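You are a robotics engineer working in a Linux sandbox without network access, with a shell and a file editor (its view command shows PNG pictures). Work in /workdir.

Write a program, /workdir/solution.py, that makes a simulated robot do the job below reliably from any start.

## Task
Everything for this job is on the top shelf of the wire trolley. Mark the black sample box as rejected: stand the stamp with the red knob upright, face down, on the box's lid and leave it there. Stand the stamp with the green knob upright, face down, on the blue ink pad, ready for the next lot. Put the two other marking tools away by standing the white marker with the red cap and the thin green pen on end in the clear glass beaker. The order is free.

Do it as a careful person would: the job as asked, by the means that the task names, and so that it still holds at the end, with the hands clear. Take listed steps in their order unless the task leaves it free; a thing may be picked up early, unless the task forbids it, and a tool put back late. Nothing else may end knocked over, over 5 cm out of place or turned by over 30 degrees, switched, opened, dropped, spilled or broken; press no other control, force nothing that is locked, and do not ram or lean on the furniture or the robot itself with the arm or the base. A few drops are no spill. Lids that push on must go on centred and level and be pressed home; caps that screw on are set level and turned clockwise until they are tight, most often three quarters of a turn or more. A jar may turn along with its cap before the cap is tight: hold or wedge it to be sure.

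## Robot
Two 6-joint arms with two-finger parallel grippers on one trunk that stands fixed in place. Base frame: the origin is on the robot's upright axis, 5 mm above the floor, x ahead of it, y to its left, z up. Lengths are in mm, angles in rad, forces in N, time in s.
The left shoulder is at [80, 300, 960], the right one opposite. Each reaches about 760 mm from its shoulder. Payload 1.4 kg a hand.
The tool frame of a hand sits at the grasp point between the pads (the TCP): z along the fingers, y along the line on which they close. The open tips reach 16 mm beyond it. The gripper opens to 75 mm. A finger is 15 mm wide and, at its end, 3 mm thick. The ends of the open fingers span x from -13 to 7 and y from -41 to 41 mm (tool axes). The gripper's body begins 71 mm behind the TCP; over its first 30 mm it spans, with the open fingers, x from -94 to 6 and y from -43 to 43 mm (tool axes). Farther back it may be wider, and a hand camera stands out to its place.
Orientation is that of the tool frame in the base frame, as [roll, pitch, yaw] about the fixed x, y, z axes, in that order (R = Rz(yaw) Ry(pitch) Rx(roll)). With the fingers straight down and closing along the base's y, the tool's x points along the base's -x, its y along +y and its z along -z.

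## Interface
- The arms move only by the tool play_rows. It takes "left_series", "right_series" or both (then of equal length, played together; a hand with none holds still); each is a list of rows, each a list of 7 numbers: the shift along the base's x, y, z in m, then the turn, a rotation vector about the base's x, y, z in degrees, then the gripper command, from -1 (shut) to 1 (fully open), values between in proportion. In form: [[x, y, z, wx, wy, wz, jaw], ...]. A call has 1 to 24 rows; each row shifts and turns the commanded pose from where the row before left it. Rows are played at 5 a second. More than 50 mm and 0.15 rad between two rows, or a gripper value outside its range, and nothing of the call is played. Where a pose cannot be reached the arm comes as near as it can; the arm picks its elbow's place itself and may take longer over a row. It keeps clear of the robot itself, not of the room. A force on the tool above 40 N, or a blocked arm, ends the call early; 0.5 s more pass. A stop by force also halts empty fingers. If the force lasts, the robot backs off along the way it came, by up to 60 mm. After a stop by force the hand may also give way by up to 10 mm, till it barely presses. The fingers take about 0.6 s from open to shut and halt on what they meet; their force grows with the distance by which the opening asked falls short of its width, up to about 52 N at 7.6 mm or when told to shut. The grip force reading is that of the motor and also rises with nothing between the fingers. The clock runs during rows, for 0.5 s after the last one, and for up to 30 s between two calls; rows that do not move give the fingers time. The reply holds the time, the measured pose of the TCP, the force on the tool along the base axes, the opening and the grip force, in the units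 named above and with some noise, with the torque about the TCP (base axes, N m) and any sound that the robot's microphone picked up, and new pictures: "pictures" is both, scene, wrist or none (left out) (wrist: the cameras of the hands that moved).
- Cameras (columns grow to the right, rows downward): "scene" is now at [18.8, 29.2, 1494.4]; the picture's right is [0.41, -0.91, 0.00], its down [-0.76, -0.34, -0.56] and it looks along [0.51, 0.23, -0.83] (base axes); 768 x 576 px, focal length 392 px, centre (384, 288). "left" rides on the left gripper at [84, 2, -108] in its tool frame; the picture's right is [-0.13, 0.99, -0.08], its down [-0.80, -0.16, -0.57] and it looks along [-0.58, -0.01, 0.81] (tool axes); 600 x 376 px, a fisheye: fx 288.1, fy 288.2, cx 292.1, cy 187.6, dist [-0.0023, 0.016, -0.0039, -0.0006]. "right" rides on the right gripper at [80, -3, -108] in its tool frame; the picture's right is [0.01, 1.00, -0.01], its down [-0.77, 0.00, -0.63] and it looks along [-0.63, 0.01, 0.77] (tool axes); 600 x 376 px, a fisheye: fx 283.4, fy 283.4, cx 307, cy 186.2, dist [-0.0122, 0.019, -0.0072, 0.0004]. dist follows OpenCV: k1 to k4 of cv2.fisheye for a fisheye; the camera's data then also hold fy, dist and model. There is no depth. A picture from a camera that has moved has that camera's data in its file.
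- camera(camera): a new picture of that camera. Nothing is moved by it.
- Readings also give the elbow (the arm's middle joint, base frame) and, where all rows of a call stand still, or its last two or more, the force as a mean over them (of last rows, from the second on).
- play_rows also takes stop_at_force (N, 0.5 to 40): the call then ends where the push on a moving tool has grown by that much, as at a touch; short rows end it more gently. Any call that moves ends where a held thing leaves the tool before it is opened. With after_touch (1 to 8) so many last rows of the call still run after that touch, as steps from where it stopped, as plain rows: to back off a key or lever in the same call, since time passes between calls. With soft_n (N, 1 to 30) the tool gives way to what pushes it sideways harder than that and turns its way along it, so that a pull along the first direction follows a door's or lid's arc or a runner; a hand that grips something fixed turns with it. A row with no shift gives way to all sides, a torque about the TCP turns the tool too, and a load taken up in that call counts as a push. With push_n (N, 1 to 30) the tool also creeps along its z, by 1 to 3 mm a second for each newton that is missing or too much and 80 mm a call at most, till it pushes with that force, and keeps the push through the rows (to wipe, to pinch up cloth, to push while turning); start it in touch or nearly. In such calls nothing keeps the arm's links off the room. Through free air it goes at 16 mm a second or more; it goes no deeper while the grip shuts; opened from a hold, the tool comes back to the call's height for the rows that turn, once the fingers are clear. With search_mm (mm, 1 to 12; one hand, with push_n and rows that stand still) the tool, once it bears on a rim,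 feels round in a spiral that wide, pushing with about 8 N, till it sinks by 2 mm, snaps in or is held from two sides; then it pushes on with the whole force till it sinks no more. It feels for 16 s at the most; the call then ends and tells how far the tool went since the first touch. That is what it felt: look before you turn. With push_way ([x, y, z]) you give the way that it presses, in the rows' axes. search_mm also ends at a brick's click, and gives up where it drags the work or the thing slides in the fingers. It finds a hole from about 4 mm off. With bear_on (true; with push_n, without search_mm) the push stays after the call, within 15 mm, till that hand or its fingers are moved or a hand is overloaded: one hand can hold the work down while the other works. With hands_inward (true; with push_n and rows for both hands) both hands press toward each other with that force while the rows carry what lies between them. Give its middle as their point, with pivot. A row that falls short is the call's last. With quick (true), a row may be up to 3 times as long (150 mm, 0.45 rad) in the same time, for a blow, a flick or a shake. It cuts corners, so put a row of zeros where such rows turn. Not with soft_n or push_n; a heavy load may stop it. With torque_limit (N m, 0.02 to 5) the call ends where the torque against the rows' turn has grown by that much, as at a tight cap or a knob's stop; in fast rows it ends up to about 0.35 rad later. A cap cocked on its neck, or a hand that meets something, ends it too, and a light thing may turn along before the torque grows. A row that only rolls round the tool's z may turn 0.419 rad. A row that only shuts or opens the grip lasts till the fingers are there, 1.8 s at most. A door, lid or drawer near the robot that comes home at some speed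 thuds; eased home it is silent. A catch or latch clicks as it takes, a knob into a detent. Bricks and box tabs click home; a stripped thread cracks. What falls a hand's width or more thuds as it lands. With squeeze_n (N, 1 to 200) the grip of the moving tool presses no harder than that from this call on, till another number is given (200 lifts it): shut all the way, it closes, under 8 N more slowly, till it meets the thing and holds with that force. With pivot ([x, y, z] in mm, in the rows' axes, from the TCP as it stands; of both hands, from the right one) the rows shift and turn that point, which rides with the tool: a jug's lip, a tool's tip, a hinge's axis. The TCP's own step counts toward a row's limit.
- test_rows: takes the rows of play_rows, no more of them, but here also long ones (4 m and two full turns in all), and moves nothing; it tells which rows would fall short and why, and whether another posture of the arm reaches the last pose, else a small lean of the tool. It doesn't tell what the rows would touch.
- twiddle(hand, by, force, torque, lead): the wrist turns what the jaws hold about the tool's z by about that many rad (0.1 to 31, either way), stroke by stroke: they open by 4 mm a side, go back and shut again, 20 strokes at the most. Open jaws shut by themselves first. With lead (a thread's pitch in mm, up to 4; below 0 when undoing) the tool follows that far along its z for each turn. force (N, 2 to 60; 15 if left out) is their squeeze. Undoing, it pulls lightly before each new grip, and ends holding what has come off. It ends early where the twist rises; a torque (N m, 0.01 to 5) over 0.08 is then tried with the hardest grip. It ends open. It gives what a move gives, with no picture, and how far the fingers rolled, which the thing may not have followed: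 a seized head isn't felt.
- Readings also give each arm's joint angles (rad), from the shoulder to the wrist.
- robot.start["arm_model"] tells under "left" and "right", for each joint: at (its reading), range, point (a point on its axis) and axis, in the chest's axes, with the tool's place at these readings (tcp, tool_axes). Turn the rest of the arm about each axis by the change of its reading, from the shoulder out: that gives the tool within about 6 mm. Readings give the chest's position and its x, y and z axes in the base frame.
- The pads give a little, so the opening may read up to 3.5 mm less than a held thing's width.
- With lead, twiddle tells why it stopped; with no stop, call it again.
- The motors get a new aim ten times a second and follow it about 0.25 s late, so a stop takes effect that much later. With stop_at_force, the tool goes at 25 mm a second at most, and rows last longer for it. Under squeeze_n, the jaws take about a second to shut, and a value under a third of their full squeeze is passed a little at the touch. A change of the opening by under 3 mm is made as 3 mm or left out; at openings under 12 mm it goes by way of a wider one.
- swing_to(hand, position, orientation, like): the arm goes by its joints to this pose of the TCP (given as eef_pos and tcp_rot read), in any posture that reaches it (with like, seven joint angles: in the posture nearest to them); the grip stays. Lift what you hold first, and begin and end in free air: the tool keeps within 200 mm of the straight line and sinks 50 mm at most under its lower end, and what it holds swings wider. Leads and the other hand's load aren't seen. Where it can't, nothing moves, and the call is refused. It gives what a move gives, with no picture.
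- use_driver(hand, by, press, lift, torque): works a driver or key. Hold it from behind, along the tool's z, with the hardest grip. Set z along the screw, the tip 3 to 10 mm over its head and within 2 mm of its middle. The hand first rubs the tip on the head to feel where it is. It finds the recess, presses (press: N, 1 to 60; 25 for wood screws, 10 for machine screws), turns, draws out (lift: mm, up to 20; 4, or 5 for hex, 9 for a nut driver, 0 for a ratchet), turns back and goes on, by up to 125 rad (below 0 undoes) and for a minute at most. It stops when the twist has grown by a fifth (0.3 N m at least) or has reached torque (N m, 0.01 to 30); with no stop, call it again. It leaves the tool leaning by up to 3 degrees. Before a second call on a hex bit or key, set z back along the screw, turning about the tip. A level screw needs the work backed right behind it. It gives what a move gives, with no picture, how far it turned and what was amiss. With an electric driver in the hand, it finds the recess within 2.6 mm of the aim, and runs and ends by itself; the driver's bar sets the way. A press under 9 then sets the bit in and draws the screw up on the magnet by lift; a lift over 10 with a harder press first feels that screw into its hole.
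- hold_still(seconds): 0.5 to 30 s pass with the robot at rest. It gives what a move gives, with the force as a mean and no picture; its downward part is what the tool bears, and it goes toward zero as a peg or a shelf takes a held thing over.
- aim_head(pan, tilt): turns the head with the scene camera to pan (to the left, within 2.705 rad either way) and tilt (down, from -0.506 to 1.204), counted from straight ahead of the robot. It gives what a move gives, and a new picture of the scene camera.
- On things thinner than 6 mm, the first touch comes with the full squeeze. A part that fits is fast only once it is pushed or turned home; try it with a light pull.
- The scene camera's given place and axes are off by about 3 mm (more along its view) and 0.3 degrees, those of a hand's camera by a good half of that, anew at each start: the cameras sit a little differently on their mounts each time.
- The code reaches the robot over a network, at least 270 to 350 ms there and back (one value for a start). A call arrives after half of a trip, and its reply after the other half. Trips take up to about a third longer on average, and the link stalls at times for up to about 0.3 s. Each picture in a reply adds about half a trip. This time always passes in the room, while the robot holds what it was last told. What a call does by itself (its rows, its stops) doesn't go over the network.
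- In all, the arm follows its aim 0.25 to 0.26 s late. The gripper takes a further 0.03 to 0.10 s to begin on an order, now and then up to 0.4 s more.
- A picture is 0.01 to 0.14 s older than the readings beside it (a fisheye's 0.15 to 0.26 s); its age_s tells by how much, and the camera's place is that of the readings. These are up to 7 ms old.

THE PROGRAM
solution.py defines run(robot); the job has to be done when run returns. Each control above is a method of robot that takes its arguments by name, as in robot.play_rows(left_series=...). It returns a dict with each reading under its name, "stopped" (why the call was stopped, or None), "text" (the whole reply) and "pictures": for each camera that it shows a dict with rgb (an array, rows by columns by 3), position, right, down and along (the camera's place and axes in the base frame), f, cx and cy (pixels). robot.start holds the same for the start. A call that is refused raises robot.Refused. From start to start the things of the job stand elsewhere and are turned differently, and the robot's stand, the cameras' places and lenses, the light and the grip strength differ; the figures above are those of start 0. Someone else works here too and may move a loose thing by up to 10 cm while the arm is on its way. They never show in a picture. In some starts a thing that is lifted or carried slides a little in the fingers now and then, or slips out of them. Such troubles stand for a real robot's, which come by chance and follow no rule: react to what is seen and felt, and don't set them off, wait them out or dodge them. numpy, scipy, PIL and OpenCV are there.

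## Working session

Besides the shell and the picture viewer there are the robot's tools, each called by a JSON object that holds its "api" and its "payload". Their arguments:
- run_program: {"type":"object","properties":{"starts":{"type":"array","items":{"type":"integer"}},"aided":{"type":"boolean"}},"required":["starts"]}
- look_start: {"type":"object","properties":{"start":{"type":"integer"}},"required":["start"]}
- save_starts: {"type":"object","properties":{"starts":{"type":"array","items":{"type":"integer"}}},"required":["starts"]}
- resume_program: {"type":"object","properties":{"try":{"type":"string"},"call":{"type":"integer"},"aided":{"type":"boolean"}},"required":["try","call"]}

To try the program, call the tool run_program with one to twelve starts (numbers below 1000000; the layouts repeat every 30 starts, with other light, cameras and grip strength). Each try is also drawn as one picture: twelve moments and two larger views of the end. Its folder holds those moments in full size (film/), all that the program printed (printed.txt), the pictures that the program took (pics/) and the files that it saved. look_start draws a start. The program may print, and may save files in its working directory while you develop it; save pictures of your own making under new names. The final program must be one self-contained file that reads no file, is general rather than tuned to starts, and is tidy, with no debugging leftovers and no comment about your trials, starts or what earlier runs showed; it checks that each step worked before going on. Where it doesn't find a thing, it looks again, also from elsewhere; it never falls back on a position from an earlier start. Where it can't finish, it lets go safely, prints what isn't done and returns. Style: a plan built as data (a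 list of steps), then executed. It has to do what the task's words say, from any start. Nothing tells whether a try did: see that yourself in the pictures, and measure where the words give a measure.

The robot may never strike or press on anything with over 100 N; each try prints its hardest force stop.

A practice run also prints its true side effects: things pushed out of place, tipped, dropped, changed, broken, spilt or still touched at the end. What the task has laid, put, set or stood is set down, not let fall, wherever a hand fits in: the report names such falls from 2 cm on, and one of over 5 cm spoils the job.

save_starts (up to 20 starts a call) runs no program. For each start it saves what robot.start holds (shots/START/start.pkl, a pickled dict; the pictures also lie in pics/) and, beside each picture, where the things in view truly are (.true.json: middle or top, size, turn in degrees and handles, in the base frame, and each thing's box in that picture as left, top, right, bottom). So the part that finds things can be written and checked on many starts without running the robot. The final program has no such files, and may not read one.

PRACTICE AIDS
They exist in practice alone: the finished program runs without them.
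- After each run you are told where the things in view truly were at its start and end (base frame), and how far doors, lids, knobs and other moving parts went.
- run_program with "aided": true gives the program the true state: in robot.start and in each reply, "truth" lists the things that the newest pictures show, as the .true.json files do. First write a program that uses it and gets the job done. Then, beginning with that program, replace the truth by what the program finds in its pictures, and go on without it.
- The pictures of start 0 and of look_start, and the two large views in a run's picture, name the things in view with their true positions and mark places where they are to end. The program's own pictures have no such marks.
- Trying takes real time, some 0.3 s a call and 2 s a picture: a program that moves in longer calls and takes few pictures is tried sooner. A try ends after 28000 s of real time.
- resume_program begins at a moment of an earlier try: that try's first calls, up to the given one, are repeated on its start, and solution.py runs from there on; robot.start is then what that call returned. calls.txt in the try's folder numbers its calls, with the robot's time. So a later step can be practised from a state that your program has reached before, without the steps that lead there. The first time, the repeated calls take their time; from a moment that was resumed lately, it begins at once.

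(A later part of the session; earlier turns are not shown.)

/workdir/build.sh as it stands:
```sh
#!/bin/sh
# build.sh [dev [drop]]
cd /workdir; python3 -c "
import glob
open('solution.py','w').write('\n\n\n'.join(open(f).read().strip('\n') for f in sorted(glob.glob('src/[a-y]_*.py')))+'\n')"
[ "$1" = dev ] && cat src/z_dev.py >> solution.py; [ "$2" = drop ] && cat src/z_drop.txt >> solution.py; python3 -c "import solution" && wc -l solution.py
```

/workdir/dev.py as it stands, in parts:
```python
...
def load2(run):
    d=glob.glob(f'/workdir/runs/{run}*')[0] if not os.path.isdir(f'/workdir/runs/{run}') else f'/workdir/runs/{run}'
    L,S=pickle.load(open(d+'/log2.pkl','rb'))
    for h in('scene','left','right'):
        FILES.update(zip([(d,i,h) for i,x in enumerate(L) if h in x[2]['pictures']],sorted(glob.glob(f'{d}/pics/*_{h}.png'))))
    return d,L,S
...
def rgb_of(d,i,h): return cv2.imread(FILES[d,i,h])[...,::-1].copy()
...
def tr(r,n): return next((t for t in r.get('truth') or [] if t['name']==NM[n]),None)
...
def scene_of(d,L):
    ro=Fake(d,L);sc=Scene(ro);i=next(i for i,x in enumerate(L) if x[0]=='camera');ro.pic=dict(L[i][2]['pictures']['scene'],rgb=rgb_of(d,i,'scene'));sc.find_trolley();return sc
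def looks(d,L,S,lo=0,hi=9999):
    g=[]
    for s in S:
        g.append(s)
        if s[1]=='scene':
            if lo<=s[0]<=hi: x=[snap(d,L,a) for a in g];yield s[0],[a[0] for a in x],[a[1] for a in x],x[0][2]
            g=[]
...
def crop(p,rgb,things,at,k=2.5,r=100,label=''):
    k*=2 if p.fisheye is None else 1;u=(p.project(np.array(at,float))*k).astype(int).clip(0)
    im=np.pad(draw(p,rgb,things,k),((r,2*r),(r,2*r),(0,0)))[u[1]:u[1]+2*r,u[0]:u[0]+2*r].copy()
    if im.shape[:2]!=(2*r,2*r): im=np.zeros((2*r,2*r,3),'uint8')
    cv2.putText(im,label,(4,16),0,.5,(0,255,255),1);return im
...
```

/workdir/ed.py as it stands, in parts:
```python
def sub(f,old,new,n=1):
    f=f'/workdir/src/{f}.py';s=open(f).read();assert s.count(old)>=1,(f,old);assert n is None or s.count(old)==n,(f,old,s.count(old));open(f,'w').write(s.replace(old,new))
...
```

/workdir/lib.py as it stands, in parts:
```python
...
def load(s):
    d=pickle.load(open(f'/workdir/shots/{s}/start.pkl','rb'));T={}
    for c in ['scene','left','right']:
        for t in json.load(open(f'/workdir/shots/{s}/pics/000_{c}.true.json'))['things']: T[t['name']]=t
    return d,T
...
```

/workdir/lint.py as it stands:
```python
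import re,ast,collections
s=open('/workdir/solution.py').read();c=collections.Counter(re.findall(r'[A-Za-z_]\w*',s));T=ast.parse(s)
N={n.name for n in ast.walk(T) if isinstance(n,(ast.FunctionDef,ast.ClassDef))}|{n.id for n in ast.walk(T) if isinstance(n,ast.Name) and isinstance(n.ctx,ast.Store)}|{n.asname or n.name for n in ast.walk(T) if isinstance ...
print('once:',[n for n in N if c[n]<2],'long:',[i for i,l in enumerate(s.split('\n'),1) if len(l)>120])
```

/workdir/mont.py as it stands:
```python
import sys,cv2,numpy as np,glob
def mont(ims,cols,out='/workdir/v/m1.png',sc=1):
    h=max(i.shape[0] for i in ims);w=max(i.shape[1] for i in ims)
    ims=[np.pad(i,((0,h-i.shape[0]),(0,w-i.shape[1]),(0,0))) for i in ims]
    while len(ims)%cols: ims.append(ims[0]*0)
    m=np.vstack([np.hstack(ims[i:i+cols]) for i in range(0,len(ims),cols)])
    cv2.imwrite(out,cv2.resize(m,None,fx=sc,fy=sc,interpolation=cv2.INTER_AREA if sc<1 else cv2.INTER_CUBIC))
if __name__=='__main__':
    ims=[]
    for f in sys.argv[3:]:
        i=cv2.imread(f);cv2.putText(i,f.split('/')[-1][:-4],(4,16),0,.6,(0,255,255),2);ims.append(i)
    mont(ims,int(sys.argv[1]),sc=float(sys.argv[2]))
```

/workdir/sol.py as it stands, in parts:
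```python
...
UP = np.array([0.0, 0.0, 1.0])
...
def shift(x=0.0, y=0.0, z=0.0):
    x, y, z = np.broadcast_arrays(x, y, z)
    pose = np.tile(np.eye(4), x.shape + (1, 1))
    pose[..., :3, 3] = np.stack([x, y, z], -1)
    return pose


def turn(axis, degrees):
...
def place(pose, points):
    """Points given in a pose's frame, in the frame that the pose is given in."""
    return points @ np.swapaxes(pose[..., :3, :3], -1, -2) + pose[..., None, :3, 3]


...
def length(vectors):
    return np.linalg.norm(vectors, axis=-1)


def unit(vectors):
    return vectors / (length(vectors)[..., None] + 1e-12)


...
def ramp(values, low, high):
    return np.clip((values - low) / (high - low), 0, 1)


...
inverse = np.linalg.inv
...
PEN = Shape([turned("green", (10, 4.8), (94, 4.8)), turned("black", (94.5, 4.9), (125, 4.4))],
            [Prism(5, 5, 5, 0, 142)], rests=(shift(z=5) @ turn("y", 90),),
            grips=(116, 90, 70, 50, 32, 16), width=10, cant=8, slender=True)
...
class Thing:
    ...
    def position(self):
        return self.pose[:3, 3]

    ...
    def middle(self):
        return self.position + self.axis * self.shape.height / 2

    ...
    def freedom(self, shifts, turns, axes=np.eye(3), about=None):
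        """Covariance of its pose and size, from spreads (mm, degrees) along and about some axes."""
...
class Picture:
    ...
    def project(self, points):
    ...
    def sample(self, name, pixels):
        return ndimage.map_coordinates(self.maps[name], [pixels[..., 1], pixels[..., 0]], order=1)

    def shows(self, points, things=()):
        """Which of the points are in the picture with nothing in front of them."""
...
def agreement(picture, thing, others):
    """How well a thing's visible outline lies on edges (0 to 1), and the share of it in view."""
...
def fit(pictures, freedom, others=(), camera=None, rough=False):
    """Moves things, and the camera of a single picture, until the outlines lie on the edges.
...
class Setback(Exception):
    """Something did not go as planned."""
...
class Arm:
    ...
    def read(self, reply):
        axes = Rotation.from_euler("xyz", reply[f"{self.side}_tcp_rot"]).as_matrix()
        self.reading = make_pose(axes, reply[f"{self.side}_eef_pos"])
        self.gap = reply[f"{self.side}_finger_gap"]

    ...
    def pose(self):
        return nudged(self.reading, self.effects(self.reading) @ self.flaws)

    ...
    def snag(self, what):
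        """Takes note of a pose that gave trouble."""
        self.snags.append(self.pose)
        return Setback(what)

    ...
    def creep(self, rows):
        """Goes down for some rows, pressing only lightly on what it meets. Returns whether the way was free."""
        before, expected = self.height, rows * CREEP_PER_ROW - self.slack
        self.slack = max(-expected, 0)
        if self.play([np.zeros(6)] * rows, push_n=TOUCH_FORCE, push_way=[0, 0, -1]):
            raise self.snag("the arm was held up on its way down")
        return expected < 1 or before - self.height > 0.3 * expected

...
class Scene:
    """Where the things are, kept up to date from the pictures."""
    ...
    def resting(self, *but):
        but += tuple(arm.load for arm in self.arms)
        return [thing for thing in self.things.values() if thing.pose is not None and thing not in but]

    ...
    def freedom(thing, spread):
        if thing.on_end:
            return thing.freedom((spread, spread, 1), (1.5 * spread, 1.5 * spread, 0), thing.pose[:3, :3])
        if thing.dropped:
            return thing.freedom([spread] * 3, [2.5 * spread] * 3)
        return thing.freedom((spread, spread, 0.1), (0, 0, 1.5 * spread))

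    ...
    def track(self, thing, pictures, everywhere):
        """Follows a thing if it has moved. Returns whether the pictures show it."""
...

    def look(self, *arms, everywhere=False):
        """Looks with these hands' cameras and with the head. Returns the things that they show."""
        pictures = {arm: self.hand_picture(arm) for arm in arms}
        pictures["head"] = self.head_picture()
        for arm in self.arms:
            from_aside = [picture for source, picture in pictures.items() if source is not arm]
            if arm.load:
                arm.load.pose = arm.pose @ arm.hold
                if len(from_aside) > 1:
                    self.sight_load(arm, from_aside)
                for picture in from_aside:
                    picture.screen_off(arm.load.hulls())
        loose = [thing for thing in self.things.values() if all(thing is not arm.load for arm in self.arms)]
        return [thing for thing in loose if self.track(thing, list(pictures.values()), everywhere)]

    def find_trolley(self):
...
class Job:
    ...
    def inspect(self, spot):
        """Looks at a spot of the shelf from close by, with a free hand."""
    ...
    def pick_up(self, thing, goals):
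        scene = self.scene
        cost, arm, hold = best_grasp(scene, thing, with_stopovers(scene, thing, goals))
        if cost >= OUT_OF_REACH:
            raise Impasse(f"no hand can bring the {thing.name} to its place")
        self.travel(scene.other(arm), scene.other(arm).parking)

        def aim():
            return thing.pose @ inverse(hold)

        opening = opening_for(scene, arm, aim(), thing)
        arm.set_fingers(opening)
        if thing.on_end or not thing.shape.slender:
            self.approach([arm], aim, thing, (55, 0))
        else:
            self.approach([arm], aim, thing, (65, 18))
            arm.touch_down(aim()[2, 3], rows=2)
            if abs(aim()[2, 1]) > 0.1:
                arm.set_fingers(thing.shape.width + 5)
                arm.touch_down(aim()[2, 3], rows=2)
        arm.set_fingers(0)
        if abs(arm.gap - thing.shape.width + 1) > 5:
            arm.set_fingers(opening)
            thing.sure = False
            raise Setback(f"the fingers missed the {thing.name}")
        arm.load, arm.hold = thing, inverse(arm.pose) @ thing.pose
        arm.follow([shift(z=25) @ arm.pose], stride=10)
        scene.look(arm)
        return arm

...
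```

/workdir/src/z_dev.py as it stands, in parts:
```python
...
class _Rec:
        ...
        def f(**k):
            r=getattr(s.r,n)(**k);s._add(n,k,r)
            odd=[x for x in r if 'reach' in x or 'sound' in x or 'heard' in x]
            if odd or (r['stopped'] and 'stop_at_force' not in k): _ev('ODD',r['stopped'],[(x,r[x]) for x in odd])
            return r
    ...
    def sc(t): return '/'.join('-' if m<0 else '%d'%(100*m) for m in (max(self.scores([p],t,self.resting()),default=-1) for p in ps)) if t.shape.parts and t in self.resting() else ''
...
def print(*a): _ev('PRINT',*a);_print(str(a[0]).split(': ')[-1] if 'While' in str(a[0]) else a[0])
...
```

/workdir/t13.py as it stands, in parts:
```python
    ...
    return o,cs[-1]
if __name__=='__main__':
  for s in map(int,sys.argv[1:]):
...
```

```bash
cd /workdir && cat > t35.py <<'E'
# pen as mapped against pen end for end
from dev import *
from multiprocessing import Pool
def flip(t):
    m=t.shape.parts[0].corners.mean(0)[2]
    return replace(t,pose=t.pose@shift(z=m)@turn('x',180)@shift(z=-m))
def one(run):
    d,L,S=load2(run);out=[]
    for i,ps,rgbs,th in looks(d,L,S):
        if 'pen' not in th or not th['pen'].sure: continue
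        t=th['pen']
        if t.middle[2]>th['ink pad'].position[2]+12 and not (t.on_end and length(t.position-th['beaker'].position)<40): continue
        oth=[x for n,x in th.items() if n!='pen'];r=[]
        for c in (replace(t),flip(t)):
            fit(ps,{c:Scene.freedom(c,2)},oth)
            r.append([agreement(p,c,oth) for p in ps])
        out.append('%d%s:'%(i,'^'*int(t.on_end))+'/'.join('-' if a[1]<.15 or b[1]<.15 else '%d'%(100*(a[0]-b[0])) for a,b in zip(*r)))
    return run+' '+' '.join(o for o in out if any(ch.isdigit() for ch in o.split(':')[1]))
if __name__=='__main__':
    for s in Pool(8).map(one,sys.argv[1:]): print(s)
E
nproc; time python3 t35.py $(cd runs; ls -d 015_*)
```

```text
2
015_start100 5:7 9:-/7 12:0/7 18:0/8 23:0/8 26:1/8 31:7/8 37:4/7 41:7/8 45:2/7 49:3/7 53:0/8 56:0/7 60:-1/6 67:1/6 71:1/7 75:2/8 80:12/8 87:4/7 91:6/5/9 95:-/3/8 101:-/6/8 108:-/3/8 113:-/5/8 118:0/- 125:1/- 133:8/- 148:6/-7 153:1/2 157:0/3 169:-2/-/8 187^:92/0/- 192^:3/9/- 195^:3
015_start101 5:6 9:7/7 12:0/6 16:0/6 21:0/6 24:9/6 32:9/6 37:8/6 41:9/6 45:2/7 52:0/5 56:1/7 59:0/6 63:0/5 69:0/5 73:2/5 77:9/6 84:8/7 94:7/6 98:6/10/7 102:-/6/6 108:-/9/6 114:-/5/9 119:-/9/12 125:1/4 133:0/7 137:2/6 145:7/6 165:5/13 169:-1/5 174:0/1 202^:3/2/4 207^:-2/9/7 210^:6
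015_start102 5:0 9:-/0 12:-/1 16:-/1 21:-/1 24:-/3 43:-/1 55:-/2 62:-/2 68:-/2 72:-/2 76:-4/0 83:-1/-2 91:1/-1 95:3/-/-2 100:-/1/-1 105:-/1/-1 110:-/0/0 115:-/0/0 120:-2/0 127:-/5 131:1/2 138:0/3 168^:0/8/- 173^:-/4/- 176^:4
015_start103 5:2 9:-/2 12:-/2 18:-/2 22:-/2 50:6/3 53:9/4 61:9/4 67:10/3 70:5/5 75:5/4 79:3/5 83:8/4 87:7/6 92:4/6 99:3/5 103:3/-/6 107:-/-/2 114:-/-/2 121:-/-/2 125:-/-/2 132:-/-/3 138:-/-/4 149:-2/4 159:-1/0 182:1/- 186:4/- 194:-12/- 202:-9/- 210:-10/- 233:5/3 237:4/6 243:-1/4 269:0/- 273:-1/5 278:-1/5 307^:0/-13/- 312^:-6/7/6 315^:6
015_start104 5:1 9:-/1 12:-/1 16:-/1 21:-/0 43:-/0 47:-/1 52:-/2 55:-/2 62:-/0 68:-/2 72:-/1 76:0/1 80:5/0 86:7/1 90:8/-/1 95:-/7/0 101:-/3/2 112:-/3/2 117:-/3/1 122:1/0 127:7/1 135:6/1 148:3/- 152:0/7 156:0/6 162:-1/-2 181^:7/18/- 186^:1/5/10 189^:4
015_start105 5:7 9:-/7 12:-/8 19:-/7 27:-/8 55:4/6 58:1/5 63:7/5 69:8/5 72:6 75:-/7 79:3/6 87:2/6 94:7/5 97:5/5 102:3/5 109:7/5 113:5/4 118:5/4 122:-2/5 129:0/4 133:0/-2/5 138:-/-1/6 143:-/-1/6 149:-/-1/5 154:-/-1/5 159:0/4 166:5/6 189:1/4 193:-1/8 198:-2/8 228^:-2/-/- 233^:-11/7/- 236^:2
015_start106 5:6 9:-/5 12:-/5 17:-/4 23:-/4 48:6/6 51:7/6 55:4/5 59:5/6 62:4/5 67:3/6 73:1/6 77:3/6 81:5/4 86:8/3 93:7/4 97:7/2/4 101:-/6/4 109:-/9/1 115:-/7/2 120:-/4/4 125:0/4 132:7/4 152:0/- 156:0/0 161:-1/1 189^:-4/7/3 194^:3/11/8 197^:7
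015_start107 5:9 9:-/7 12:-/6 17:-/6 24:-/6 27:4/9 32:1/7 38:0/6 42:5/7 46:1/5 50:1/5 54:2/6 57:1/8 61:1/5 71:2/5 77:2/5 84:3/6 88:2/7 92:7/10 96:6/9 100:0/- 104:9/- 116:6/- 125:2/- 127:8 131:6/8 134:2/6 141:0/5 152:1/5 156:1/0/5 160:-/0/5 169:-/0/5 175:-/0/5 180:-/0/4 185:-3/9 190:2/- 209:2/- 213:0/4 217:1/4 245^:0/3/- 250^:2/7/9 253^:9
015_start108 5:5 9:-/5 12:-/5 21:-/5 29:-/6 32:-1/6 36:0/6 43:0/5 47:3/6 51:0/5 55:-1/5 59:0/5 62:1/5 67:-1/5 73:-3/4 77:0/5 81:3/6 85:0/6 92:-1/5 96:-1/0/5 100:-/1/5 106:-/0/5 112:-/0/6 117:-/0/5 123:-1/- 127:9/- 150:-3/5 154:0/6 158:2/7 171:-2/3/7 188^:0/5/- 193^:-4/10/- 196^:6
015_start109 5:1 9:-/3 12:-/4 19:-/4 25:-/3 28:-/-1 45:-/0 47:1 51:-/-2 65:-/3 69:-/3 76:-/2 80:-/-4 84:0/3 88:0/0 95:1/-3 99:1/3/-2 104:-/5/2 110:-/5/2 116:-/4/3 121:-/4/2 126:-3/- 131:9/- 141:2 145:-6/- 151:3/- 161:1 165:-3/- 171:3/- 179:3 183:2/- 188:7/- 197:1 201:-5/2 206:3/- 214:3 218:1/3 222:4/6 230:2/6 245:-1/1 249:1/5 253:-1/6 265:0/0/2 281^:-1/2/- 286^:-4/7/6 289^:6
real	0m49.655s
user	1m31.209s
sys	0m1.033s
```

```bash
cd /workdir && cat > t36.py <<'E'
from dev import *
ims=[]
for run,idx in (('015_start109',[5,126,131,218,222,249,253,281,286]),('015_start103',[186,194,210,307]),('015_start100',[148,157])):
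    d,L,S=load2(run)
    for i,ps,rgbs,th in looks(d,L,S,min(idx),max(idx)):
        if i in idx:
            k=-2 if len(ps)==3 else 0
            ims.append(crop(ps[k],rgbs[k],[th['pen']],th['pen'].middle,k=2,r=140,label='%s %d'%(run[-3:],i)))
mont(ims,5)
E
python3 t36.py
```

```text
(no output)
```

View /workdir/v/m1.png

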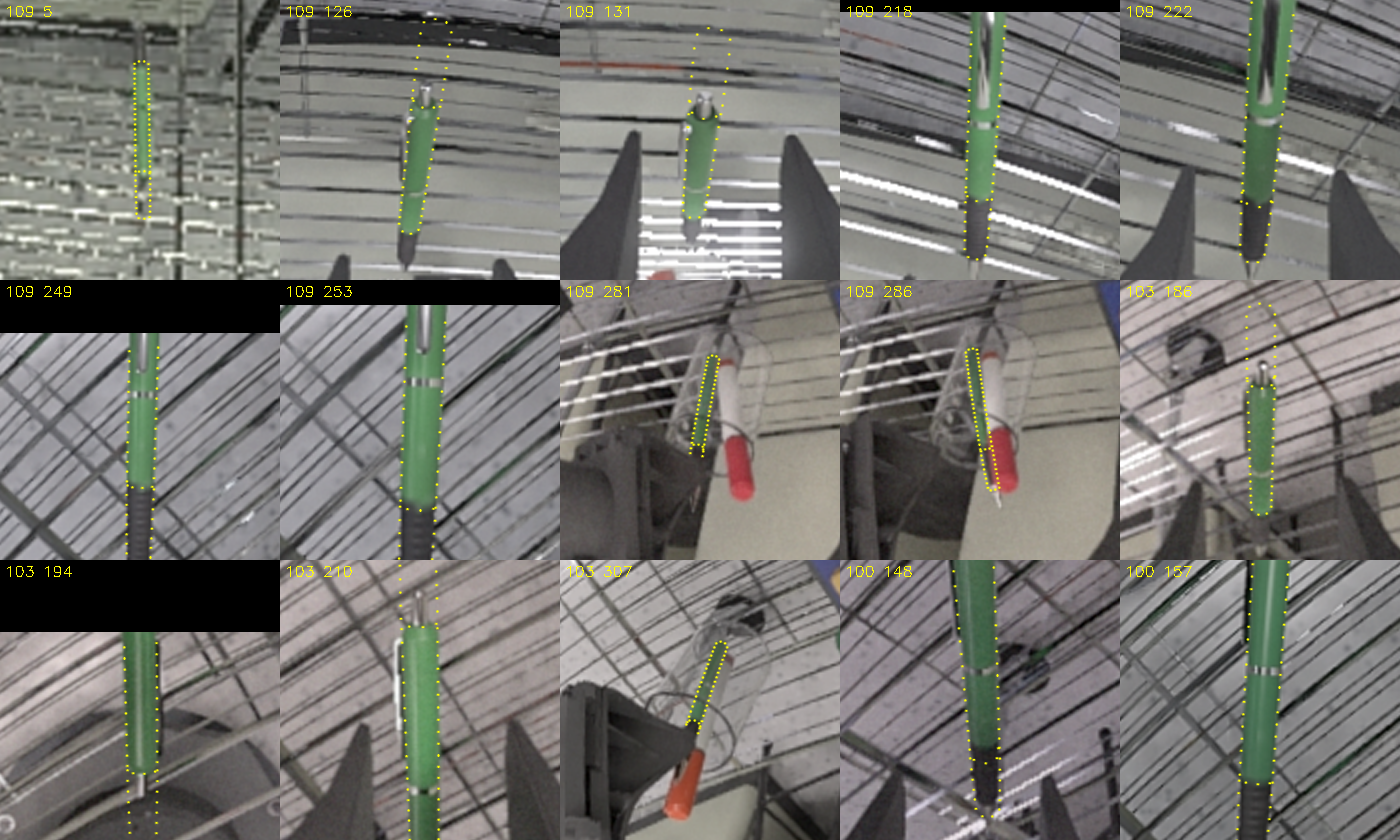

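```bash
cd /workdir && cat > t37.py <<'E'
from dev import *
from multiprocessing import Pool
def feats(p,t,oth):
    o=[]
    side=unit(np.cross(t.axis,p.pose[:3,3]-t.middle))
    for zs in (np.arange(98,123,2.),104-np.arange(98,123,2.),np.arange(62,90,2.)):
        P=t.position+zs[:,None]*t.axis
        sh=p.shows(P,oth)
        v=np.array([p.sample('shade',p.project(P+k*side)) for k in (-8.5,-1.5,0,1.5,8.5)])
        o.append((sh,v))
    return o
def one(run):
    d,L,S=load2(run);out=[]
    for i,ps,rgbs,th in looks(d,L,S):
        if 'pen' not in th or not th['pen'].sure: continue
        t=th['pen']
        if t.middle[2]>th['ink pad'].position[2]+12 and not (t.on_end and length(t.position-th['beaker'].position)<40): continue
        T=tr(L[i][2],'pen')
        ok=None if T is None else length((t.middle-T['centre'])[:2 if not t.on_end else 3])
        oth=[x for n,x in th.items() if n!='pen']
        for k,p in enumerate(ps): out.append((run,i,k,p.fisheye is not None,t.on_end,ok,length(p.pose[:3,3]-t.middle),feats(p,t,oth)))
    return out
if __name__=='__main__':
    pickle.dump(sum(Pool(2).map(one,sys.argv[1:]),[]),open('ends.pkl','wb'))
E
time python3 t37.py $(cd runs; ls -d 010_* 013_* 014_* 015_*)
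cat > t38.py <<'E'
import pickle,numpy as np,itertools
D=pickle.load(open('ends.pkl','rb'))
def ev(f):
    r=[]
    for sh,v in f[:2]:
        if sh.mean()<.9: return None
        a=v[1:4].mean(0);r.append(np.mean((v[0]+v[4])/2-2*a))
    return r[0]-r[1]
for run,g in itertools.groupby(D,lambda x:x[0]):
    g=list(g);s=run[:3]+run[9:]
    for nm,sel in (('head',lambda x:not x[3] and not x[4]),('hand',lambda x:x[3] and not x[4]),('up',lambda x:x[4])):
        e=[ev(x[7]) for x in g if sel(x)];e=[x for x in e if x is not None]
        s+='  %s n%d %s'%(nm,len(e),np.percentile(e,[0,10,50,100]).round(2) if e else '')
    print(s,'err',np.percentile([x[5] or 0 for x in g],[50,95]).round())
E
python3 t38.py
```

```text
01019  head n14 [0.4  0.49 0.7  1.18]  hand n0   up n2 [1.03 1.03 1.04 1.05] err [ 4. 10.]
0102  head n24 [1.06 1.09 1.16 1.58]  hand n11 [1.27 1.31 1.48 2.05]  up n3 [1.08 1.11 1.26 1.27] err [5. 6.]
0103  head n23 [0.77 0.91 1.06 1.2 ]  hand n4 [1.31 1.33 1.39 1.44]  up n3 [0.25 0.36 0.82 0.96] err [2. 8.]
0104  head n25 [1.25 1.27 1.35 1.67]  hand n10 [0.91 0.96 1.98 2.27]  up n2 [1.12 1.15 1.26 1.39] err [4. 6.]
0105  head n18 [0.44 0.62 0.9  1.45]  hand n0   up n2 [0.51 0.55 0.72 0.93] err [3. 4.]
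0109  head n26 [1.35 1.41 1.55 2.21]  hand n7 [1.2  1.33 1.52 2.15]  up n0  err [2. 3.]
01321  head n19 [0.92 0.97 1.06 1.62]  hand n1 [1.52 1.52 1.52 1.52]  up n3 [0.66 0.7  0.85 1.22] err [ 7. 38.]
01322  head n23 [1.08 1.26 1.38 1.84]  hand n1 [1.07 1.07 1.07 1.07]  up n3 [0.63 0.66 0.77 1.39] err [4. 7.]
01323  head n23 [1.27 1.38 1.48 2.1 ]  hand n0   up n2 [0.95 0.96 1.03 1.11] err [3. 7.]
01324  head n26 [0.49 0.58 0.8  1.22]  hand n11 [1.18 1.46 1.86 2.28]  up n3 [0.98 0.99 1.   1.05] err [3. 5.]
01325  head n26 [1.06 1.06 1.17 1.59]  hand n14 [1.62 1.72 2.06 2.4 ]  up n3 [1.25 1.28 1.4  1.58] err [4. 8.]
01326  head n30 [0.93 0.98 1.14 1.65]  hand n10 [0.54 0.81 1.22 2.35]  up n14 [0.71 0.85 1.09 1.64] err [ 4. 10.]
01327  head n32 [1.1  1.45 1.55 1.87]  hand n4 [1.82 1.86 2.02 2.24]  up n1 [-0.06 -0.06 -0.06 -0.06] err [1. 9.]
01328  head n17 [1.2  1.33 1.44 1.96]  hand n0   up n2 [1.48 1.48 1.49 1.49] err [7. 8.]
01329  head n27 [1.6  1.69 1.76 2.09]  hand n0   up n3 [1.18 1.24 1.48 1.92] err [ 7. 10.]
01330  head n23 [1.25 1.36 1.45 1.86]  hand n8 [1.39 1.41 1.69 1.92]  up n1 [1.06 1.06 1.06 1.06] err [6. 7.]
01426  head n27 [0.91 0.97 1.07 1.74]  hand n2 [1.4  1.4  1.42 1.43]  up n3 [0.99 1.01 1.11 1.57] err [4. 7.]
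01431  head n27 [1.21 1.25 1.38 1.54]  hand n1 [1.29 1.29 1.29 1.29]  up n4 [1.02 1.11 1.33 1.36] err [3. 4.]
01436  head n23 [1.34 1.37 1.53 2.23]  hand n10 [1.71 1.74 1.82 1.88]  up n2 [1.01 1.02 1.04 1.08] err [4. 6.]
01437  head n23 [1.12 1.2  1.41 1.63]  hand n13 [0.91 1.11 1.7  2.42]  up n2 [0.08 0.18 0.6  1.13] err [4. 8.]
01438  head n29 [0.89 1.   1.08 1.16]  hand n19 [0.81 0.99 1.17 1.83]  up n1 [0.84 0.84 0.84 0.84] err [ 7. 11.]
01443  head n23 [0.98 1.38 1.51 1.69]  hand n3 [1.96 1.96 1.98 2.02]  up n2 [0.55 0.62 0.93 1.32] err [ 7. 14.]
01448  head n27 [1.27 1.29 1.37 1.65]  hand n4 [0.89 0.9  0.93 1.7 ]  up n3 [0.8  0.84 0.98 1.28] err [1. 7.]
01449  head n14 [0.79 0.82 0.99 1.39]  hand n3 [0.77 0.78 0.83 0.94]  up n2 [0.67 0.72 0.93 1.19] err [5. 8.]
015100  head n26 [0.92 0.99 1.16 1.91]  hand n5 [0.83 1.   1.29 1.68]  up n2 [1.05 1.05 1.06 1.08] err [0. 0.]
015101  head n23 [1.14 1.21 1.33 1.59]  hand n16 [1.02 1.66 1.82 2.41]  up n3 [1.04 1.04 1.08 1.41] err [0. 0.]
015102  head n20 [0.37 0.51 0.85 1.28]  hand n0   up n2 [0.93 0.97 1.11 1.29] err [0. 0.]
015103  head n24 [1.03 1.21 1.4  1.55]  hand n13 [-1.93 -1.57  1.6   2.22]  up n2 [1.03 1.03 1.03 1.04] err [0. 0.]
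015104  head n19 [0.66 0.66 0.9  1.67]  hand n2 [1.63 1.64 1.7  1.76]  up n2 [0.81 0.84 0.98 1.15] err [0. 0.]
015105  head n27 [0.98 1.17 1.38 1.79]  hand n5 [1.95 1.96 1.97 2.03]  up n1 [0.88 0.88 0.88 0.88] err [0. 0.]
015106  head n23 [0.59 1.17 1.29 1.39]  hand n6 [1.41 1.6  1.98 2.15]  up n3 [1.34 1.36 1.47 1.53] err [0. 0.]
015107  head n32 [1.   1.06 1.13 1.34]  hand n6 [0.71 0.72 0.85 1.67]  up n2 [0.61 0.66 0.88 1.15] err [0. 0.]
015108  head n26 [0.78 0.78 0.91 1.21]  hand n1 [1.39 1.39 1.39 1.39]  up n2 [1.01 1.07 1.28 1.54] err [0. 0.]
015109  head n23 [-0.65 -0.52 -0.25  1.74]  hand n10 [-0.86 -0.84 -0.4  -0.05]  up n3 [0.67 0.68 0.68 1.14] err [0. 0.]
real	2m22.909s
user	4m15.144s
sys	0m3.644s
```

```bash
cd /workdir && cat > t38.py <<'E'
import pickle,numpy as np,itertools
D=pickle.load(open('ends.pkl','rb'))
def flipped(x): return (x[0]=='015_start109' and x[1]<214) or (x[0]=='015_start103' and 165<x[1]<225)
print([(x[1],x[2],round(x[5])) for x in D if x[0]=='013_start21' and x[5] and x[5]>20])
print([(x[0][-3:],x[1],x[2],[round(sh.mean(),1) for sh,v in x[7]]) for x in D if x[0]=='015_start103' and 140<x[1]<240])
def ev(f,w):
    both=f[0][0]&f[1][0]
    r=[((v[0]+v[4])/2*w-v[1:4].mean(0))[both].sum()/13 for sh,v in f[:2]]
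    return r[0]-r[1] if both.any() else None
for w in (0,.3,.5,.7,1):
    for nm,sel in (('head',lambda x:not x[3] and not x[4]),('hand',lambda x:x[3] and not x[4]),('up',lambda x:x[4])):
        e=np.array([ev(x[7],w)*(-1 if flipped(x) else 1) for x in D if sel(x) and ev(x[7],w) is not None])
        print(w,nm,len(e),np.percentile(e,[0,1,5,25,50]).round(2))
for k in (0,1):
    for hand in (0,1):
        e=[x[7][2][1][1:4].mean()-x[7][k^flipped(x)][1][1:4].mean() for x in D if x[3]==hand and not x[4] and x[7][k^flipped(x)][0].all() and x[7][2][0].all()]
        print('true' if k==0 else 'false',hand,len(e),np.percentile(e,[0,1,5,25,50,75,95,100]).round(2))
E
python3 t38.py
```

```text
[(154, 0, 38), (154, 1, 38), (158, 0, 38), (158, 1, 38), (166, 0, 38), (166, 1, 38)]
[('103', 143, 0, [np.float64(0.0), np.float64(0.0), np.float64(0.0)]), ('103', 143, 1, [np.float64(0.0), np.float64(0.0), np.float64(0.0)]), ('103', 143, 2, [np.float64(0.0), np.float64(1.0), np.float64(0.0)]), ('103', 149, 0, [np.float64(1.0), np.float64(0.0), np.float64(1.0)]), ('103', 149, 1, [np.float64(0.3), np.float64(1.0), np.float64(1.0)]), ('103', 159, 0, [np.float64(1.0), np.float64(0.0), np.float64(1.0)]), ('103', 159, 1, [np.float64(0.0), np.float64(0.0), np.float64(0.8)]), ('103', 182, 0, [np.float64(0.0), np.float64(1.0), np.float64(0.9)]), ('103', 182, 1, [np.float64(0.0), np.float64(0.0), np.float64(0.0)]), ('103', 186, 0, [np.float64(1.0), np.float64(1.0), np.float64(1.0)]), ('103', 186, 1, [np.float64(0.0), np.float64(0.0), np.float64(0.0)]), ('103', 194, 0, [np.float64(1.0), np.float64(0.0), np.float64(1.0)]), ('103', 194, 1, [np.float64(0.0), np.float64(0.0), np.float64(0.0)]), ('103', 202, 0, [np.float64(1.0), np.float64(1.0), np.float64(1.0)]), ('103', 202, 1, [np.float64(0.4), np.float64(0.0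), np.float64(0.0)]), ('103', 210, 0, [np.float64(1.0), np.float64(1.0), np.float64(1.0)]), ('103', 210, 1, [np.float64(0.2), np.float64(0.0), np.float64(0.0)]), ('103', 233, 0, [np.float64(1.0), np.float64(1.0), np.float64(1.0)]), ('103', 233, 1, [np.float64(0.0), np.float64(1.0), np.float64(0.0)]), ('103', 237, 0, [np.float64(1.0), np.float64(0.2), np.float64(1.0)]), ('103', 237, 1, [np.float64(1.0), np.float64(1.0), np.float64(1.0)])]
0 head 870 [0.01 0.09 0.33 0.56 0.66]
0 hand 403 [-0.18 -0.15  0.08  0.34  0.7 ]
0 up 95 [0.07 0.07 0.17 0.44 0.55]
0.3 head 870 [0.01 0.09 0.27 0.54 0.64]
0.3 hand 403 [-0.15 -0.02  0.08  0.32  0.63]
0.3 up 95 [0.01 0.06 0.13 0.45 0.54]
0.5 head 870 [0.01 0.06 0.23 0.51 0.62]
0.5 hand 403 [-0.13  0.02  0.08  0.31  0.55]
0.5 up 95 [-0.03  0.03  0.11  0.42  0.53]
0.7 head 870 [-0.12  0.    0.15  0.48  0.6 ]
0.7 hand 403 [-0.12 -0.02  0.05  0.25  0.52]
0.7 up 95 [-0.07 -0.02  0.09  0.4   0.52]
1 head 870 [-0.32 -0.19  0.08  0.42  0.57]
1 hand 403 [-0.3  -0.15 -0.08  0.2   0.47]
1 up 95 [-0.15 -0.13  0.03  0.35  0.52]
true 0 803 [0.13 0.3  0.34 0.42 0.47 0.53 0.64 0.99]
true 1 713 [-0.41  0.15  0.32  0.43  0.51  0.58  0.65  0.97]
false 0 880 [-0.72 -0.53 -0.43 -0.29 -0.19 -0.12  0.11  0.25]
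false 1 193 [-0.9  -0.84 -0.78 -0.59 -0.43 -0.25  0.02  0.56]
```

```bash
cd /workdir && cat > t38.py <<'E'
import pickle,numpy as np,itertools
D=pickle.load(open('ends.pkl','rb'))
def flipped(x): return (x[0]=='015_start109' and x[1]<214) or (x[0]=='015_start103' and 165<x[1]<225) or (x[0]=='013_start21' and 154<=x[1]<=166)
def ev(f,lo,hi,w):
    if not f[2][0].any(): return 0
    b=np.median(f[2][1][2][f[2][0]])
    r=[(np.clip((b-v[2]-lo)/(hi-lo),0,1)-.5)[sh].sum()/13 for sh,v in f[:2]]
    return r[0]-r[1] if w==1 else min(r[0],w*r[0])-min(r[1],w*r[1])
for lo,hi,w in ((0,.4,1),(-.1,.4,1),(-.1,.5,1),(0,.4,.3),(-.1,.4,.3),(-.1,.4,0)):
    R=[]
    for k,g in itertools.groupby(D,lambda x:x[:2]):
        g=list(g);e=sum(ev(x[7],lo,hi,w) for x in g)
        if e: R.append((round(e*(-1 if flipped(g[0]) else 1),2),k[0][:3]+k[0][9:],k[1],flipped(g[0])))
    R.sort();print(lo,hi,w,len(R),np.percentile([r[0] for r in R],[1,5,25,50]),[(float(r[0]),)+r[1:] for r in R[:6]],'\n  flipped',[float(r[0]) for r in R if r[3]])
E
python3 t38.py
```

```text
0 0.4 1 1104 [-0.0091      0.34999999  0.88999999  1.26999998] [(-0.27000001072883606, '01326', 306, False), (-0.25999999046325684, '015103', 194, True), (-0.23000000417232513, '015109', 188, True), (-0.1599999964237213, '015109', 171, True), (-0.14000000059604645, '015109', 131, True), (-0.11999999731779099, '01436', 187, False)] 
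  flipped [-0.25999999046325684, -0.23000000417232513, -0.1599999964237213, -0.14000000059604645, -0.11999999731779099, -0.07999999821186066, 0.019999999552965164, 0.03999999910593033, 0.09000000357627869, 0.18000000715255737, 0.20000000298023224, 0.20000000298023224, 0.23000000417232513, 0.30000001192092896, 0.33000001311302185, 0.3700000047683716, 0.38999998569488525, 0.46000000834465027, 0.5, 0.5799999833106995, 0.5899999737739563, 0.6299999952316284, 0.6600000262260437, 0.6600000262260437, 0.6700000166893005, 0.6800000071525574, 0.699999988079071, 0.7599999904632568, 0.7599999904632568, 0.7799999713897705, 0.8100000023841858, 0.8299999833106995, 0.8399999737739563, 0.9100000262260437, 0.949999988079071, 1.1100000143051147, 1.1100000143051147, 1.2200000286102295, 1.2400000095367432, 1.25, 1.2699999809265137, 1.2899999618530273, 1.7000000476837158]
-0.1 0.4 1 1104 [0.0303     0.34999999 0.86000001 1.25      ] [(-0.25999999046325684, '01326', 306, False), (-0.25999999046325684, '015103', 194, True), (-0.23999999463558197, '015109', 188, True), (-0.18000000715255737, '015109', 171, True), (-0.1599999964237213, '015109', 131, True), (-0.15000000596046448, '015109', 151, True)] 
  flipped [-0.25999999046325684, -0.23999999463558197, -0.18000000715255737, -0.1599999964237213, -0.15000000596046448, -0.09000000357627869, -0.009999999776482582, 0.09000000357627869, 0.15000000596046448, 0.17000000178813934, 0.20999999344348907, 0.2199999988079071, 0.25, 0.25999999046325684, 0.2800000011920929, 0.28999999165534973, 0.30000001192092896, 0.5, 0.5, 0.5099999904632568, 0.5299999713897705, 0.550000011920929, 0.5799999833106995, 0.5899999737739563, 0.5899999737739563, 0.6100000143051147, 0.6299999952316284, 0.6700000166893005, 0.6800000071525574, 0.699999988079071, 0.7099999785423279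, 0.7200000286102295, 0.75, 0.8600000143051147, 0.949999988079071, 1.1299999952316284, 1.1399999856948853, 1.2100000381469727, 1.2300000190734863, 1.2300000190734863, 1.25, 1.2799999713897705, 1.7000000476837158]
-0.1 0.5 1 1104 [-0.0091      0.28999999  0.80000001  1.125     ] [(-0.25999999046325684, '01326', 306, False), (-0.20999999344348907, '015109', 188, True), (-0.20000000298023224, '015103', 194, True), (-0.17000000178813934, '015109', 171, True), (-0.12999999523162842, '015109', 131, True), (-0.11999999731779099, '015109', 151, True)] 
  flipped [-0.20999999344348907, -0.20000000298023224, -0.17000000178813934, -0.12999999523162842, -0.11999999731779099, -0.09000000357627869, 0.03999999910593033, 0.07000000029802322, 0.07999999821186066, 0.14000000059604645, 0.15000000596046448, 0.1899999976158142, 0.20999999344348907, 0.27000001072883606, 0.28999999165534973, 0.3199999928474426, 0.33000001311302185, 0.4000000059604645, 0.44999998807907104, 0.5, 0.5099999904632568, 0.5199999809265137, 0.5299999713897705, 0.5299999713897705, 0.5400000214576721, 0.550000011920929, 0.5699999928474426, 0.6100000143051147, 0.6700000166893005, 0.7099999785423279, 0.7300000190734863, 0.75, 0.7699999809265137, 0.8799999952316284, 0.8799999952316284, 0.8799999952316284, 0.949999988079071, 0.9900000095367432, 1.0099999904632568, 1.059999942779541, 1.100000023841858, 1.2000000476837158, 1.5199999809265137]
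0 0.4 0.3 1104 [-0.0094      0.1615      0.52999997  0.68000001] [(-0.27000001072883606, '01326', 306, False), (-0.23000000417232513, '015109', 188, True), (-0.1599999964237213, '015109', 171, True), (-0.14000000059604645, '015109', 131, True), (-0.11999999731779099, '01436', 187, False), (-0.11999999731779099, '015109', 151, True)] 
  flipped [-0.23000000417232513, -0.1599999964237213, -0.14000000059604645, -0.11999999731779099, -0.07999999821186066, -0.07999999821186066, 0.019999999552965164, 0.03999999910593033, 0.05999999865889549, 0.09000000357627869, 0.15000000596046448, 0.1599999964237213, 0.18000000715255737, 0.20000000298023224, 0.25999999046325684, 0.28999999165534973, 0.30000001192092896, 0.3199999928474426, 0.33000001311302185, 0.3400000035762787, 0.3400000035762787, 0.36000001430511475, 0.3700000047683716, 0.3799999952316284, 0.38999998569488525, 0.4099999964237213, 0.4099999964237213, 0.41999998688697815, 0.4300000071525574, 0.4399999976158142, 0.46000000834465027, 0.47999998927116394, 0.49000000953674316, 0.5600000023841858, 0.5799999833106995, 0.5799999833106995, 0.6000000238418579, 0.6100000143051147, 0.6299999952316284, 0.6299999952316284, 0.7799999713897705, 0.8799999952316284, 1.0299999713897705]
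-0.1 0.4 0.3 1104 [0.01       0.15000001 0.47999999 0.64999998] [(-0.25999999046325684, '01326', 306, False), (-0.23999999463558197, '015109', 188, True), (-0.18000000715255737, '015109', 171, True), (-0.1599999964237213, '015109', 131, True), (-0.15000000596046448, '015109', 151, True), (-0.10000000149011612, '01436', 187, False)] 
  flipped [-0.23999999463558197, -0.18000000715255737, -0.1599999964237213, -0.15000000596046448, -0.09000000357627869, -0.07999999821186066, -0.0, 0.05000000074505806, 0.09000000357627869, 0.15000000596046448, 0.15000000596046448, 0.17000000178813934, 0.20000000298023224, 0.20999999344348907, 0.20999999344348907, 0.2199999988079071, 0.2199999988079071, 0.23999999463558197, 0.25, 0.25999999046325684, 0.27000001072883606, 0.2800000011920929, 0.2800000011920929, 0.30000001192092896, 0.30000001192092896, 0.3199999928474426, 0.33000001311302185, 0.3400000035762787, 0.3499999940395355, 0.36000001430511475, 0.3700000047683716, 0.4000000059604645, 0.4099999964237213, 0.5099999904632568, 0.5600000023841858, 0.5699999928474426, 0.5799999833106995, 0.5899999737739563, 0.6000000238418579, 0.6100000143051147, 0.7699999809265137, 0.8799999952316284, 1.0299999713897705]
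-0.1 0.4 0 1052 [-0.01        0.1155      0.32750001  0.44999999] [(-0.25999999046325684, '01326', 306, False), (-0.23999999463558197, '015109', 188, True), (-0.18000000715255737, '015109', 171, True), (-0.1599999964237213, '015108', 193, False), (-0.1599999964237213, '015109', 131, True), (-0.15000000596046448, '015109', 151, True)] 
  flipped [-0.23999999463558197, -0.18000000715255737, -0.1599999964237213, -0.15000000596046448, -0.09000000357627869, 0.05999999865889549, 0.07999999821186066, 0.09000000357627869, 0.09000000357627869, 0.10000000149011612, 0.10999999940395355, 0.12999999523162842, 0.15000000596046448, 0.15000000596046448, 0.17000000178813934, 0.18000000715255737, 0.1899999976158142, 0.20000000298023224, 0.20000000298023224, 0.20999999344348907, 0.20999999344348907, 0.2199999988079071, 0.2199999988079071, 0.25, 0.25, 0.25999999046325684, 0.2800000011920929, 0.28999999165534973, 0.30000001192092896, 0.3100000023841858, 0.3199999928474426, 0.3199999928474426, 0.33000001311302185, 0.36000001430511475, 0.3700000047683716, 0.44999998807907104, 0.5699999928474426, 0.7300000190734863, 0.7400000095367432]
```

```bash
cd /workdir && cat >> src/d_find.py <<'E'


def grip_evidence(picture, pen, others):
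    """From -1 to 1: whether the pen is darker where its grip should be than on its barrel."""
    barrel, grip = (place(pen.pose, np.linspace(*part.corners[[0, -1]] * UP, 17)[2:-2]) for part in pen.shape.parts)
    on_barrel = picture.project(barrel)
    green = picture.sample("green", on_barrel) ** 2 * picture.shows(barrel, others)
    if green.sum() < 1:
        return 0
    shades = picture.sample("shade", picture.project(grip))
    darker = ramp(np.average(picture.sample("shade", on_barrel), weights=green) - shades, -0.1, 0.4)
    return np.mean((2 * darker - 1) * picture.shows(grip, others))
E
python3 - <<'E'
s=open('/workdir/src/d_find.py').read()
import re
s=re.sub(r'\n{4,}','\n\n\n',s)
open('/workdir/src/d_find.py','w').write(s+'\n\n')
E
cat > t37.py <<'E'
from dev import *
from multiprocessing import Pool
def flipped(x): return (x[0]=='015_start109' and x[1]<214) or (x[0]=='015_start103' and 165<x[1]<225) or (x[0]=='013_start21' and 154<=x[1]<=166)
def one(run):
    d,L,S=load2(run);out=[]
    for i,ps,rgbs,th in looks(d,L,S):
        if 'pen' not in th or not th['pen'].sure: continue
        t=th['pen']
        if t.middle[2]>th['ink pad'].position[2]+12: continue
        oth=[x for n,x in th.items() if n!='pen']
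        c=[t,replace(t,pose=t.pose@shift(z=104)@turn('x',180))][::-1 if flipped((run,i)) else 1]
        out.append((run,i,flipped((run,i)),np.array([[grip_evidence(p,x,oth) for p in ps] for x in c])))
    return out
if __name__=='__main__':
    D=sum(Pool(2).map(one,sys.argv[1:]),[]);pickle.dump(D,open('ends.pkl','wb'))
    R=sorted((round(float(x[3][0].sum()-x[3][1].sum()),2),x[0][:3]+x[0][9:],x[1],x[2]) for x in D)
    print(len(R),R[:12]);print('first looks',sorted(r[0] for r in R if r[2]<=6));print([(r[0],r[2]) for r in sorted(R,key=lambda r:r[1:3]) if r[3]])
E
time python3 t37.py $(cd runs; ls -d 010_* 013_* 014_* 015_*)
```

```text
1119 [(-0.52, '015103', 194, True), (-0.46, '015109', 171, True), (-0.45, '015109', 188, True), (-0.4, '015109', 131, True), (-0.34, '015109', 151, True), (-0.32, '015109', 206, True), (0.0, '01019', 28, False), (0.0, '01019', 36, False), (0.0, '01019', 49, False), (0.0, '01019', 61, False), (0.0, '01019', 67, False), (0.0, '01019', 145, False)]
first looks [0.79, 0.92, 0.95, 1.0, 1.05, 1.08, 1.18, 1.23, 1.29, 1.33, 1.45, 1.46, 1.47, 1.51, 1.53, 1.54, 1.56, 1.61, 1.64, 1.65, 1.71, 1.72, 1.74, 1.78, 1.82, 1.92, 1.93, 1.93, 1.94, 1.97, 1.99, 1.99, 1.99, 2.0]
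[(1.14, 154), (0.24, 158), (0.18, 166), (1.0, 182), (0.84, 186), (-0.52, 194), (1.94, 202), (1.93, 210), (1.05, 5), (1.2, 9), (1.38, 12), (1.47, 19), (1.58, 25), (0.54, 28), (0.0, 34), (0.0, 41), (0.53, 45), (1.17, 47), (0.52, 51), (0.0, 58), (0.0, 62), (1.53, 65), (1.7, 69), (1.74, 76), (0.63, 80), (2.47, 84), (2.45, 88), (2.47, 95), (3.18, 99), (2.18, 104), (2.21, 110), (2.41, 116), (2.44, 121), (0.32, 126), (-0.4, 131), (1.25, 141), (0.48, 145), (-0.34, 151), (1.22, 161), (0.39, 165), (-0.46, 171), (1.09, 179), (0.72, 183), (-0.45, 188), (1.0, 197), (1.95, 201), (-0.32, 206)]
real	2m25.197s
user	4m19.215s
sys	0m3.437s
```

```bash
cd /workdir && python3 - <<'E'
from ed import *
import inspect
print(inspect.getsource(sub))
E
tail -c 300 src/d_find.py | cat -A | tail -5; head -3 src/e_arm.py
```

```text
def sub(f,old,new,n=1):
    f=f'/workdir/src/{f}.py';s=open(f).read();assert s.count(old)>=1,(f,old);assert n is None or s.count(old)==n,(f,old,s.count(old));open(f,'w').write(s.replace(old,new))

    shades = picture.sample("shade", picture.project(grip))$
    darker = ramp(np.average(picture.sample("shade", on_barrel), weights=green) - shades, -0.1, 0.4)$
    return np.mean((2 * darker - 1) * picture.shows(grip, others))$
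$
$

# ---------------------------------------------------------------- the arms
```

```bash
cd /workdir && python3 - <<'E'
from ed import *
sub('f_scene','''    def look(self, *arms, everywhere=False):''','''    def check_ends(self, pen, pictures):
        """Turns the pen end for end on the map if its dark grip shows at the other end of its barrel."""
        middle = shift(*pen.shape.parts[0].corners.mean(0))
        reverse = replace(pen, pose=pen.pose @ middle @ turn("x", 180) @ inverse(middle))
        here, there = (sum(grip_evidence(picture, way, self.resting(pen)) for picture in pictures)
                       for way in (pen, reverse))
        if here < min(0, there - 0.7):
            pen.pose = reverse.pose

    def look(self, *arms, everywhere=False):''')
sub('f_scene','''        return [thing for thing in loose if self.track(thing, list(pictures.values()), everywhere)]
''','''        seen = [thing for thing in loose if self.track(thing, list(pictures.values()), everywhere)]
        for thing in seen:
            if thing.shape is PEN and not thing.on_end:
                self.check_ends(thing, pictures.values())
        return seen
''')
sub('e_arm','before - self.height > 0.3 * expected','before - self.height > min(0.3 * expected, 2.5)')
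sub('h_job','raise Setback(f"the fingers missed the {thing.name}")','raise arm.snag(f"the fingers missed the {thing.name}")')
E
cat > t39.py <<'E'
# first look on all saved starts: pen's middle against truth
from dev import *
import json
from multiprocessing import Pool
def one(run):
    d,L,S=load2(run);sc=scene_of(d,L)
    i=[i for i,x in enumerate(L) if x[0]=='camera'][1]
    for a in sc.arms: a.read([x[2] for x in L[:i] if a.side+'_eef_pos' in x[2]][-1])
    sc.robot.pic=dict(L[i][2]['pictures']['scene'],rgb=rgb_of(d,i,'scene'));sc.look(everywhere=True)
    p=sc.things['pen'];q=Thing('pen',PEN,S[0][4]['pen'][0])
    return run,p.sure,p.middle.round(),q.middle.round()
if __name__=='__main__':
    for r in Pool(2).map(one,sys.argv[1:]): print(*r)
E
python3 t39.py 015_start109 015_start103 015_start102 015_start104; ./build.sh && python3 lint.py
```

```text
015_start109 True [ 503. -203.  578.] [ 465. -200.  578.]
015_start103 True [ 365. -194.  586.] [ 365. -194.  586.]
015_start102 True [ 405. -308.  574.] [ 405. -308.  574.]
015_start104 True [ 443. -185.  582.] [ 443. -185.  582.]
1503 solution.py
once: [] long: []
```

```bash
cd /workdir && ./build.sh dev
```

```text
1561 solution.py
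```

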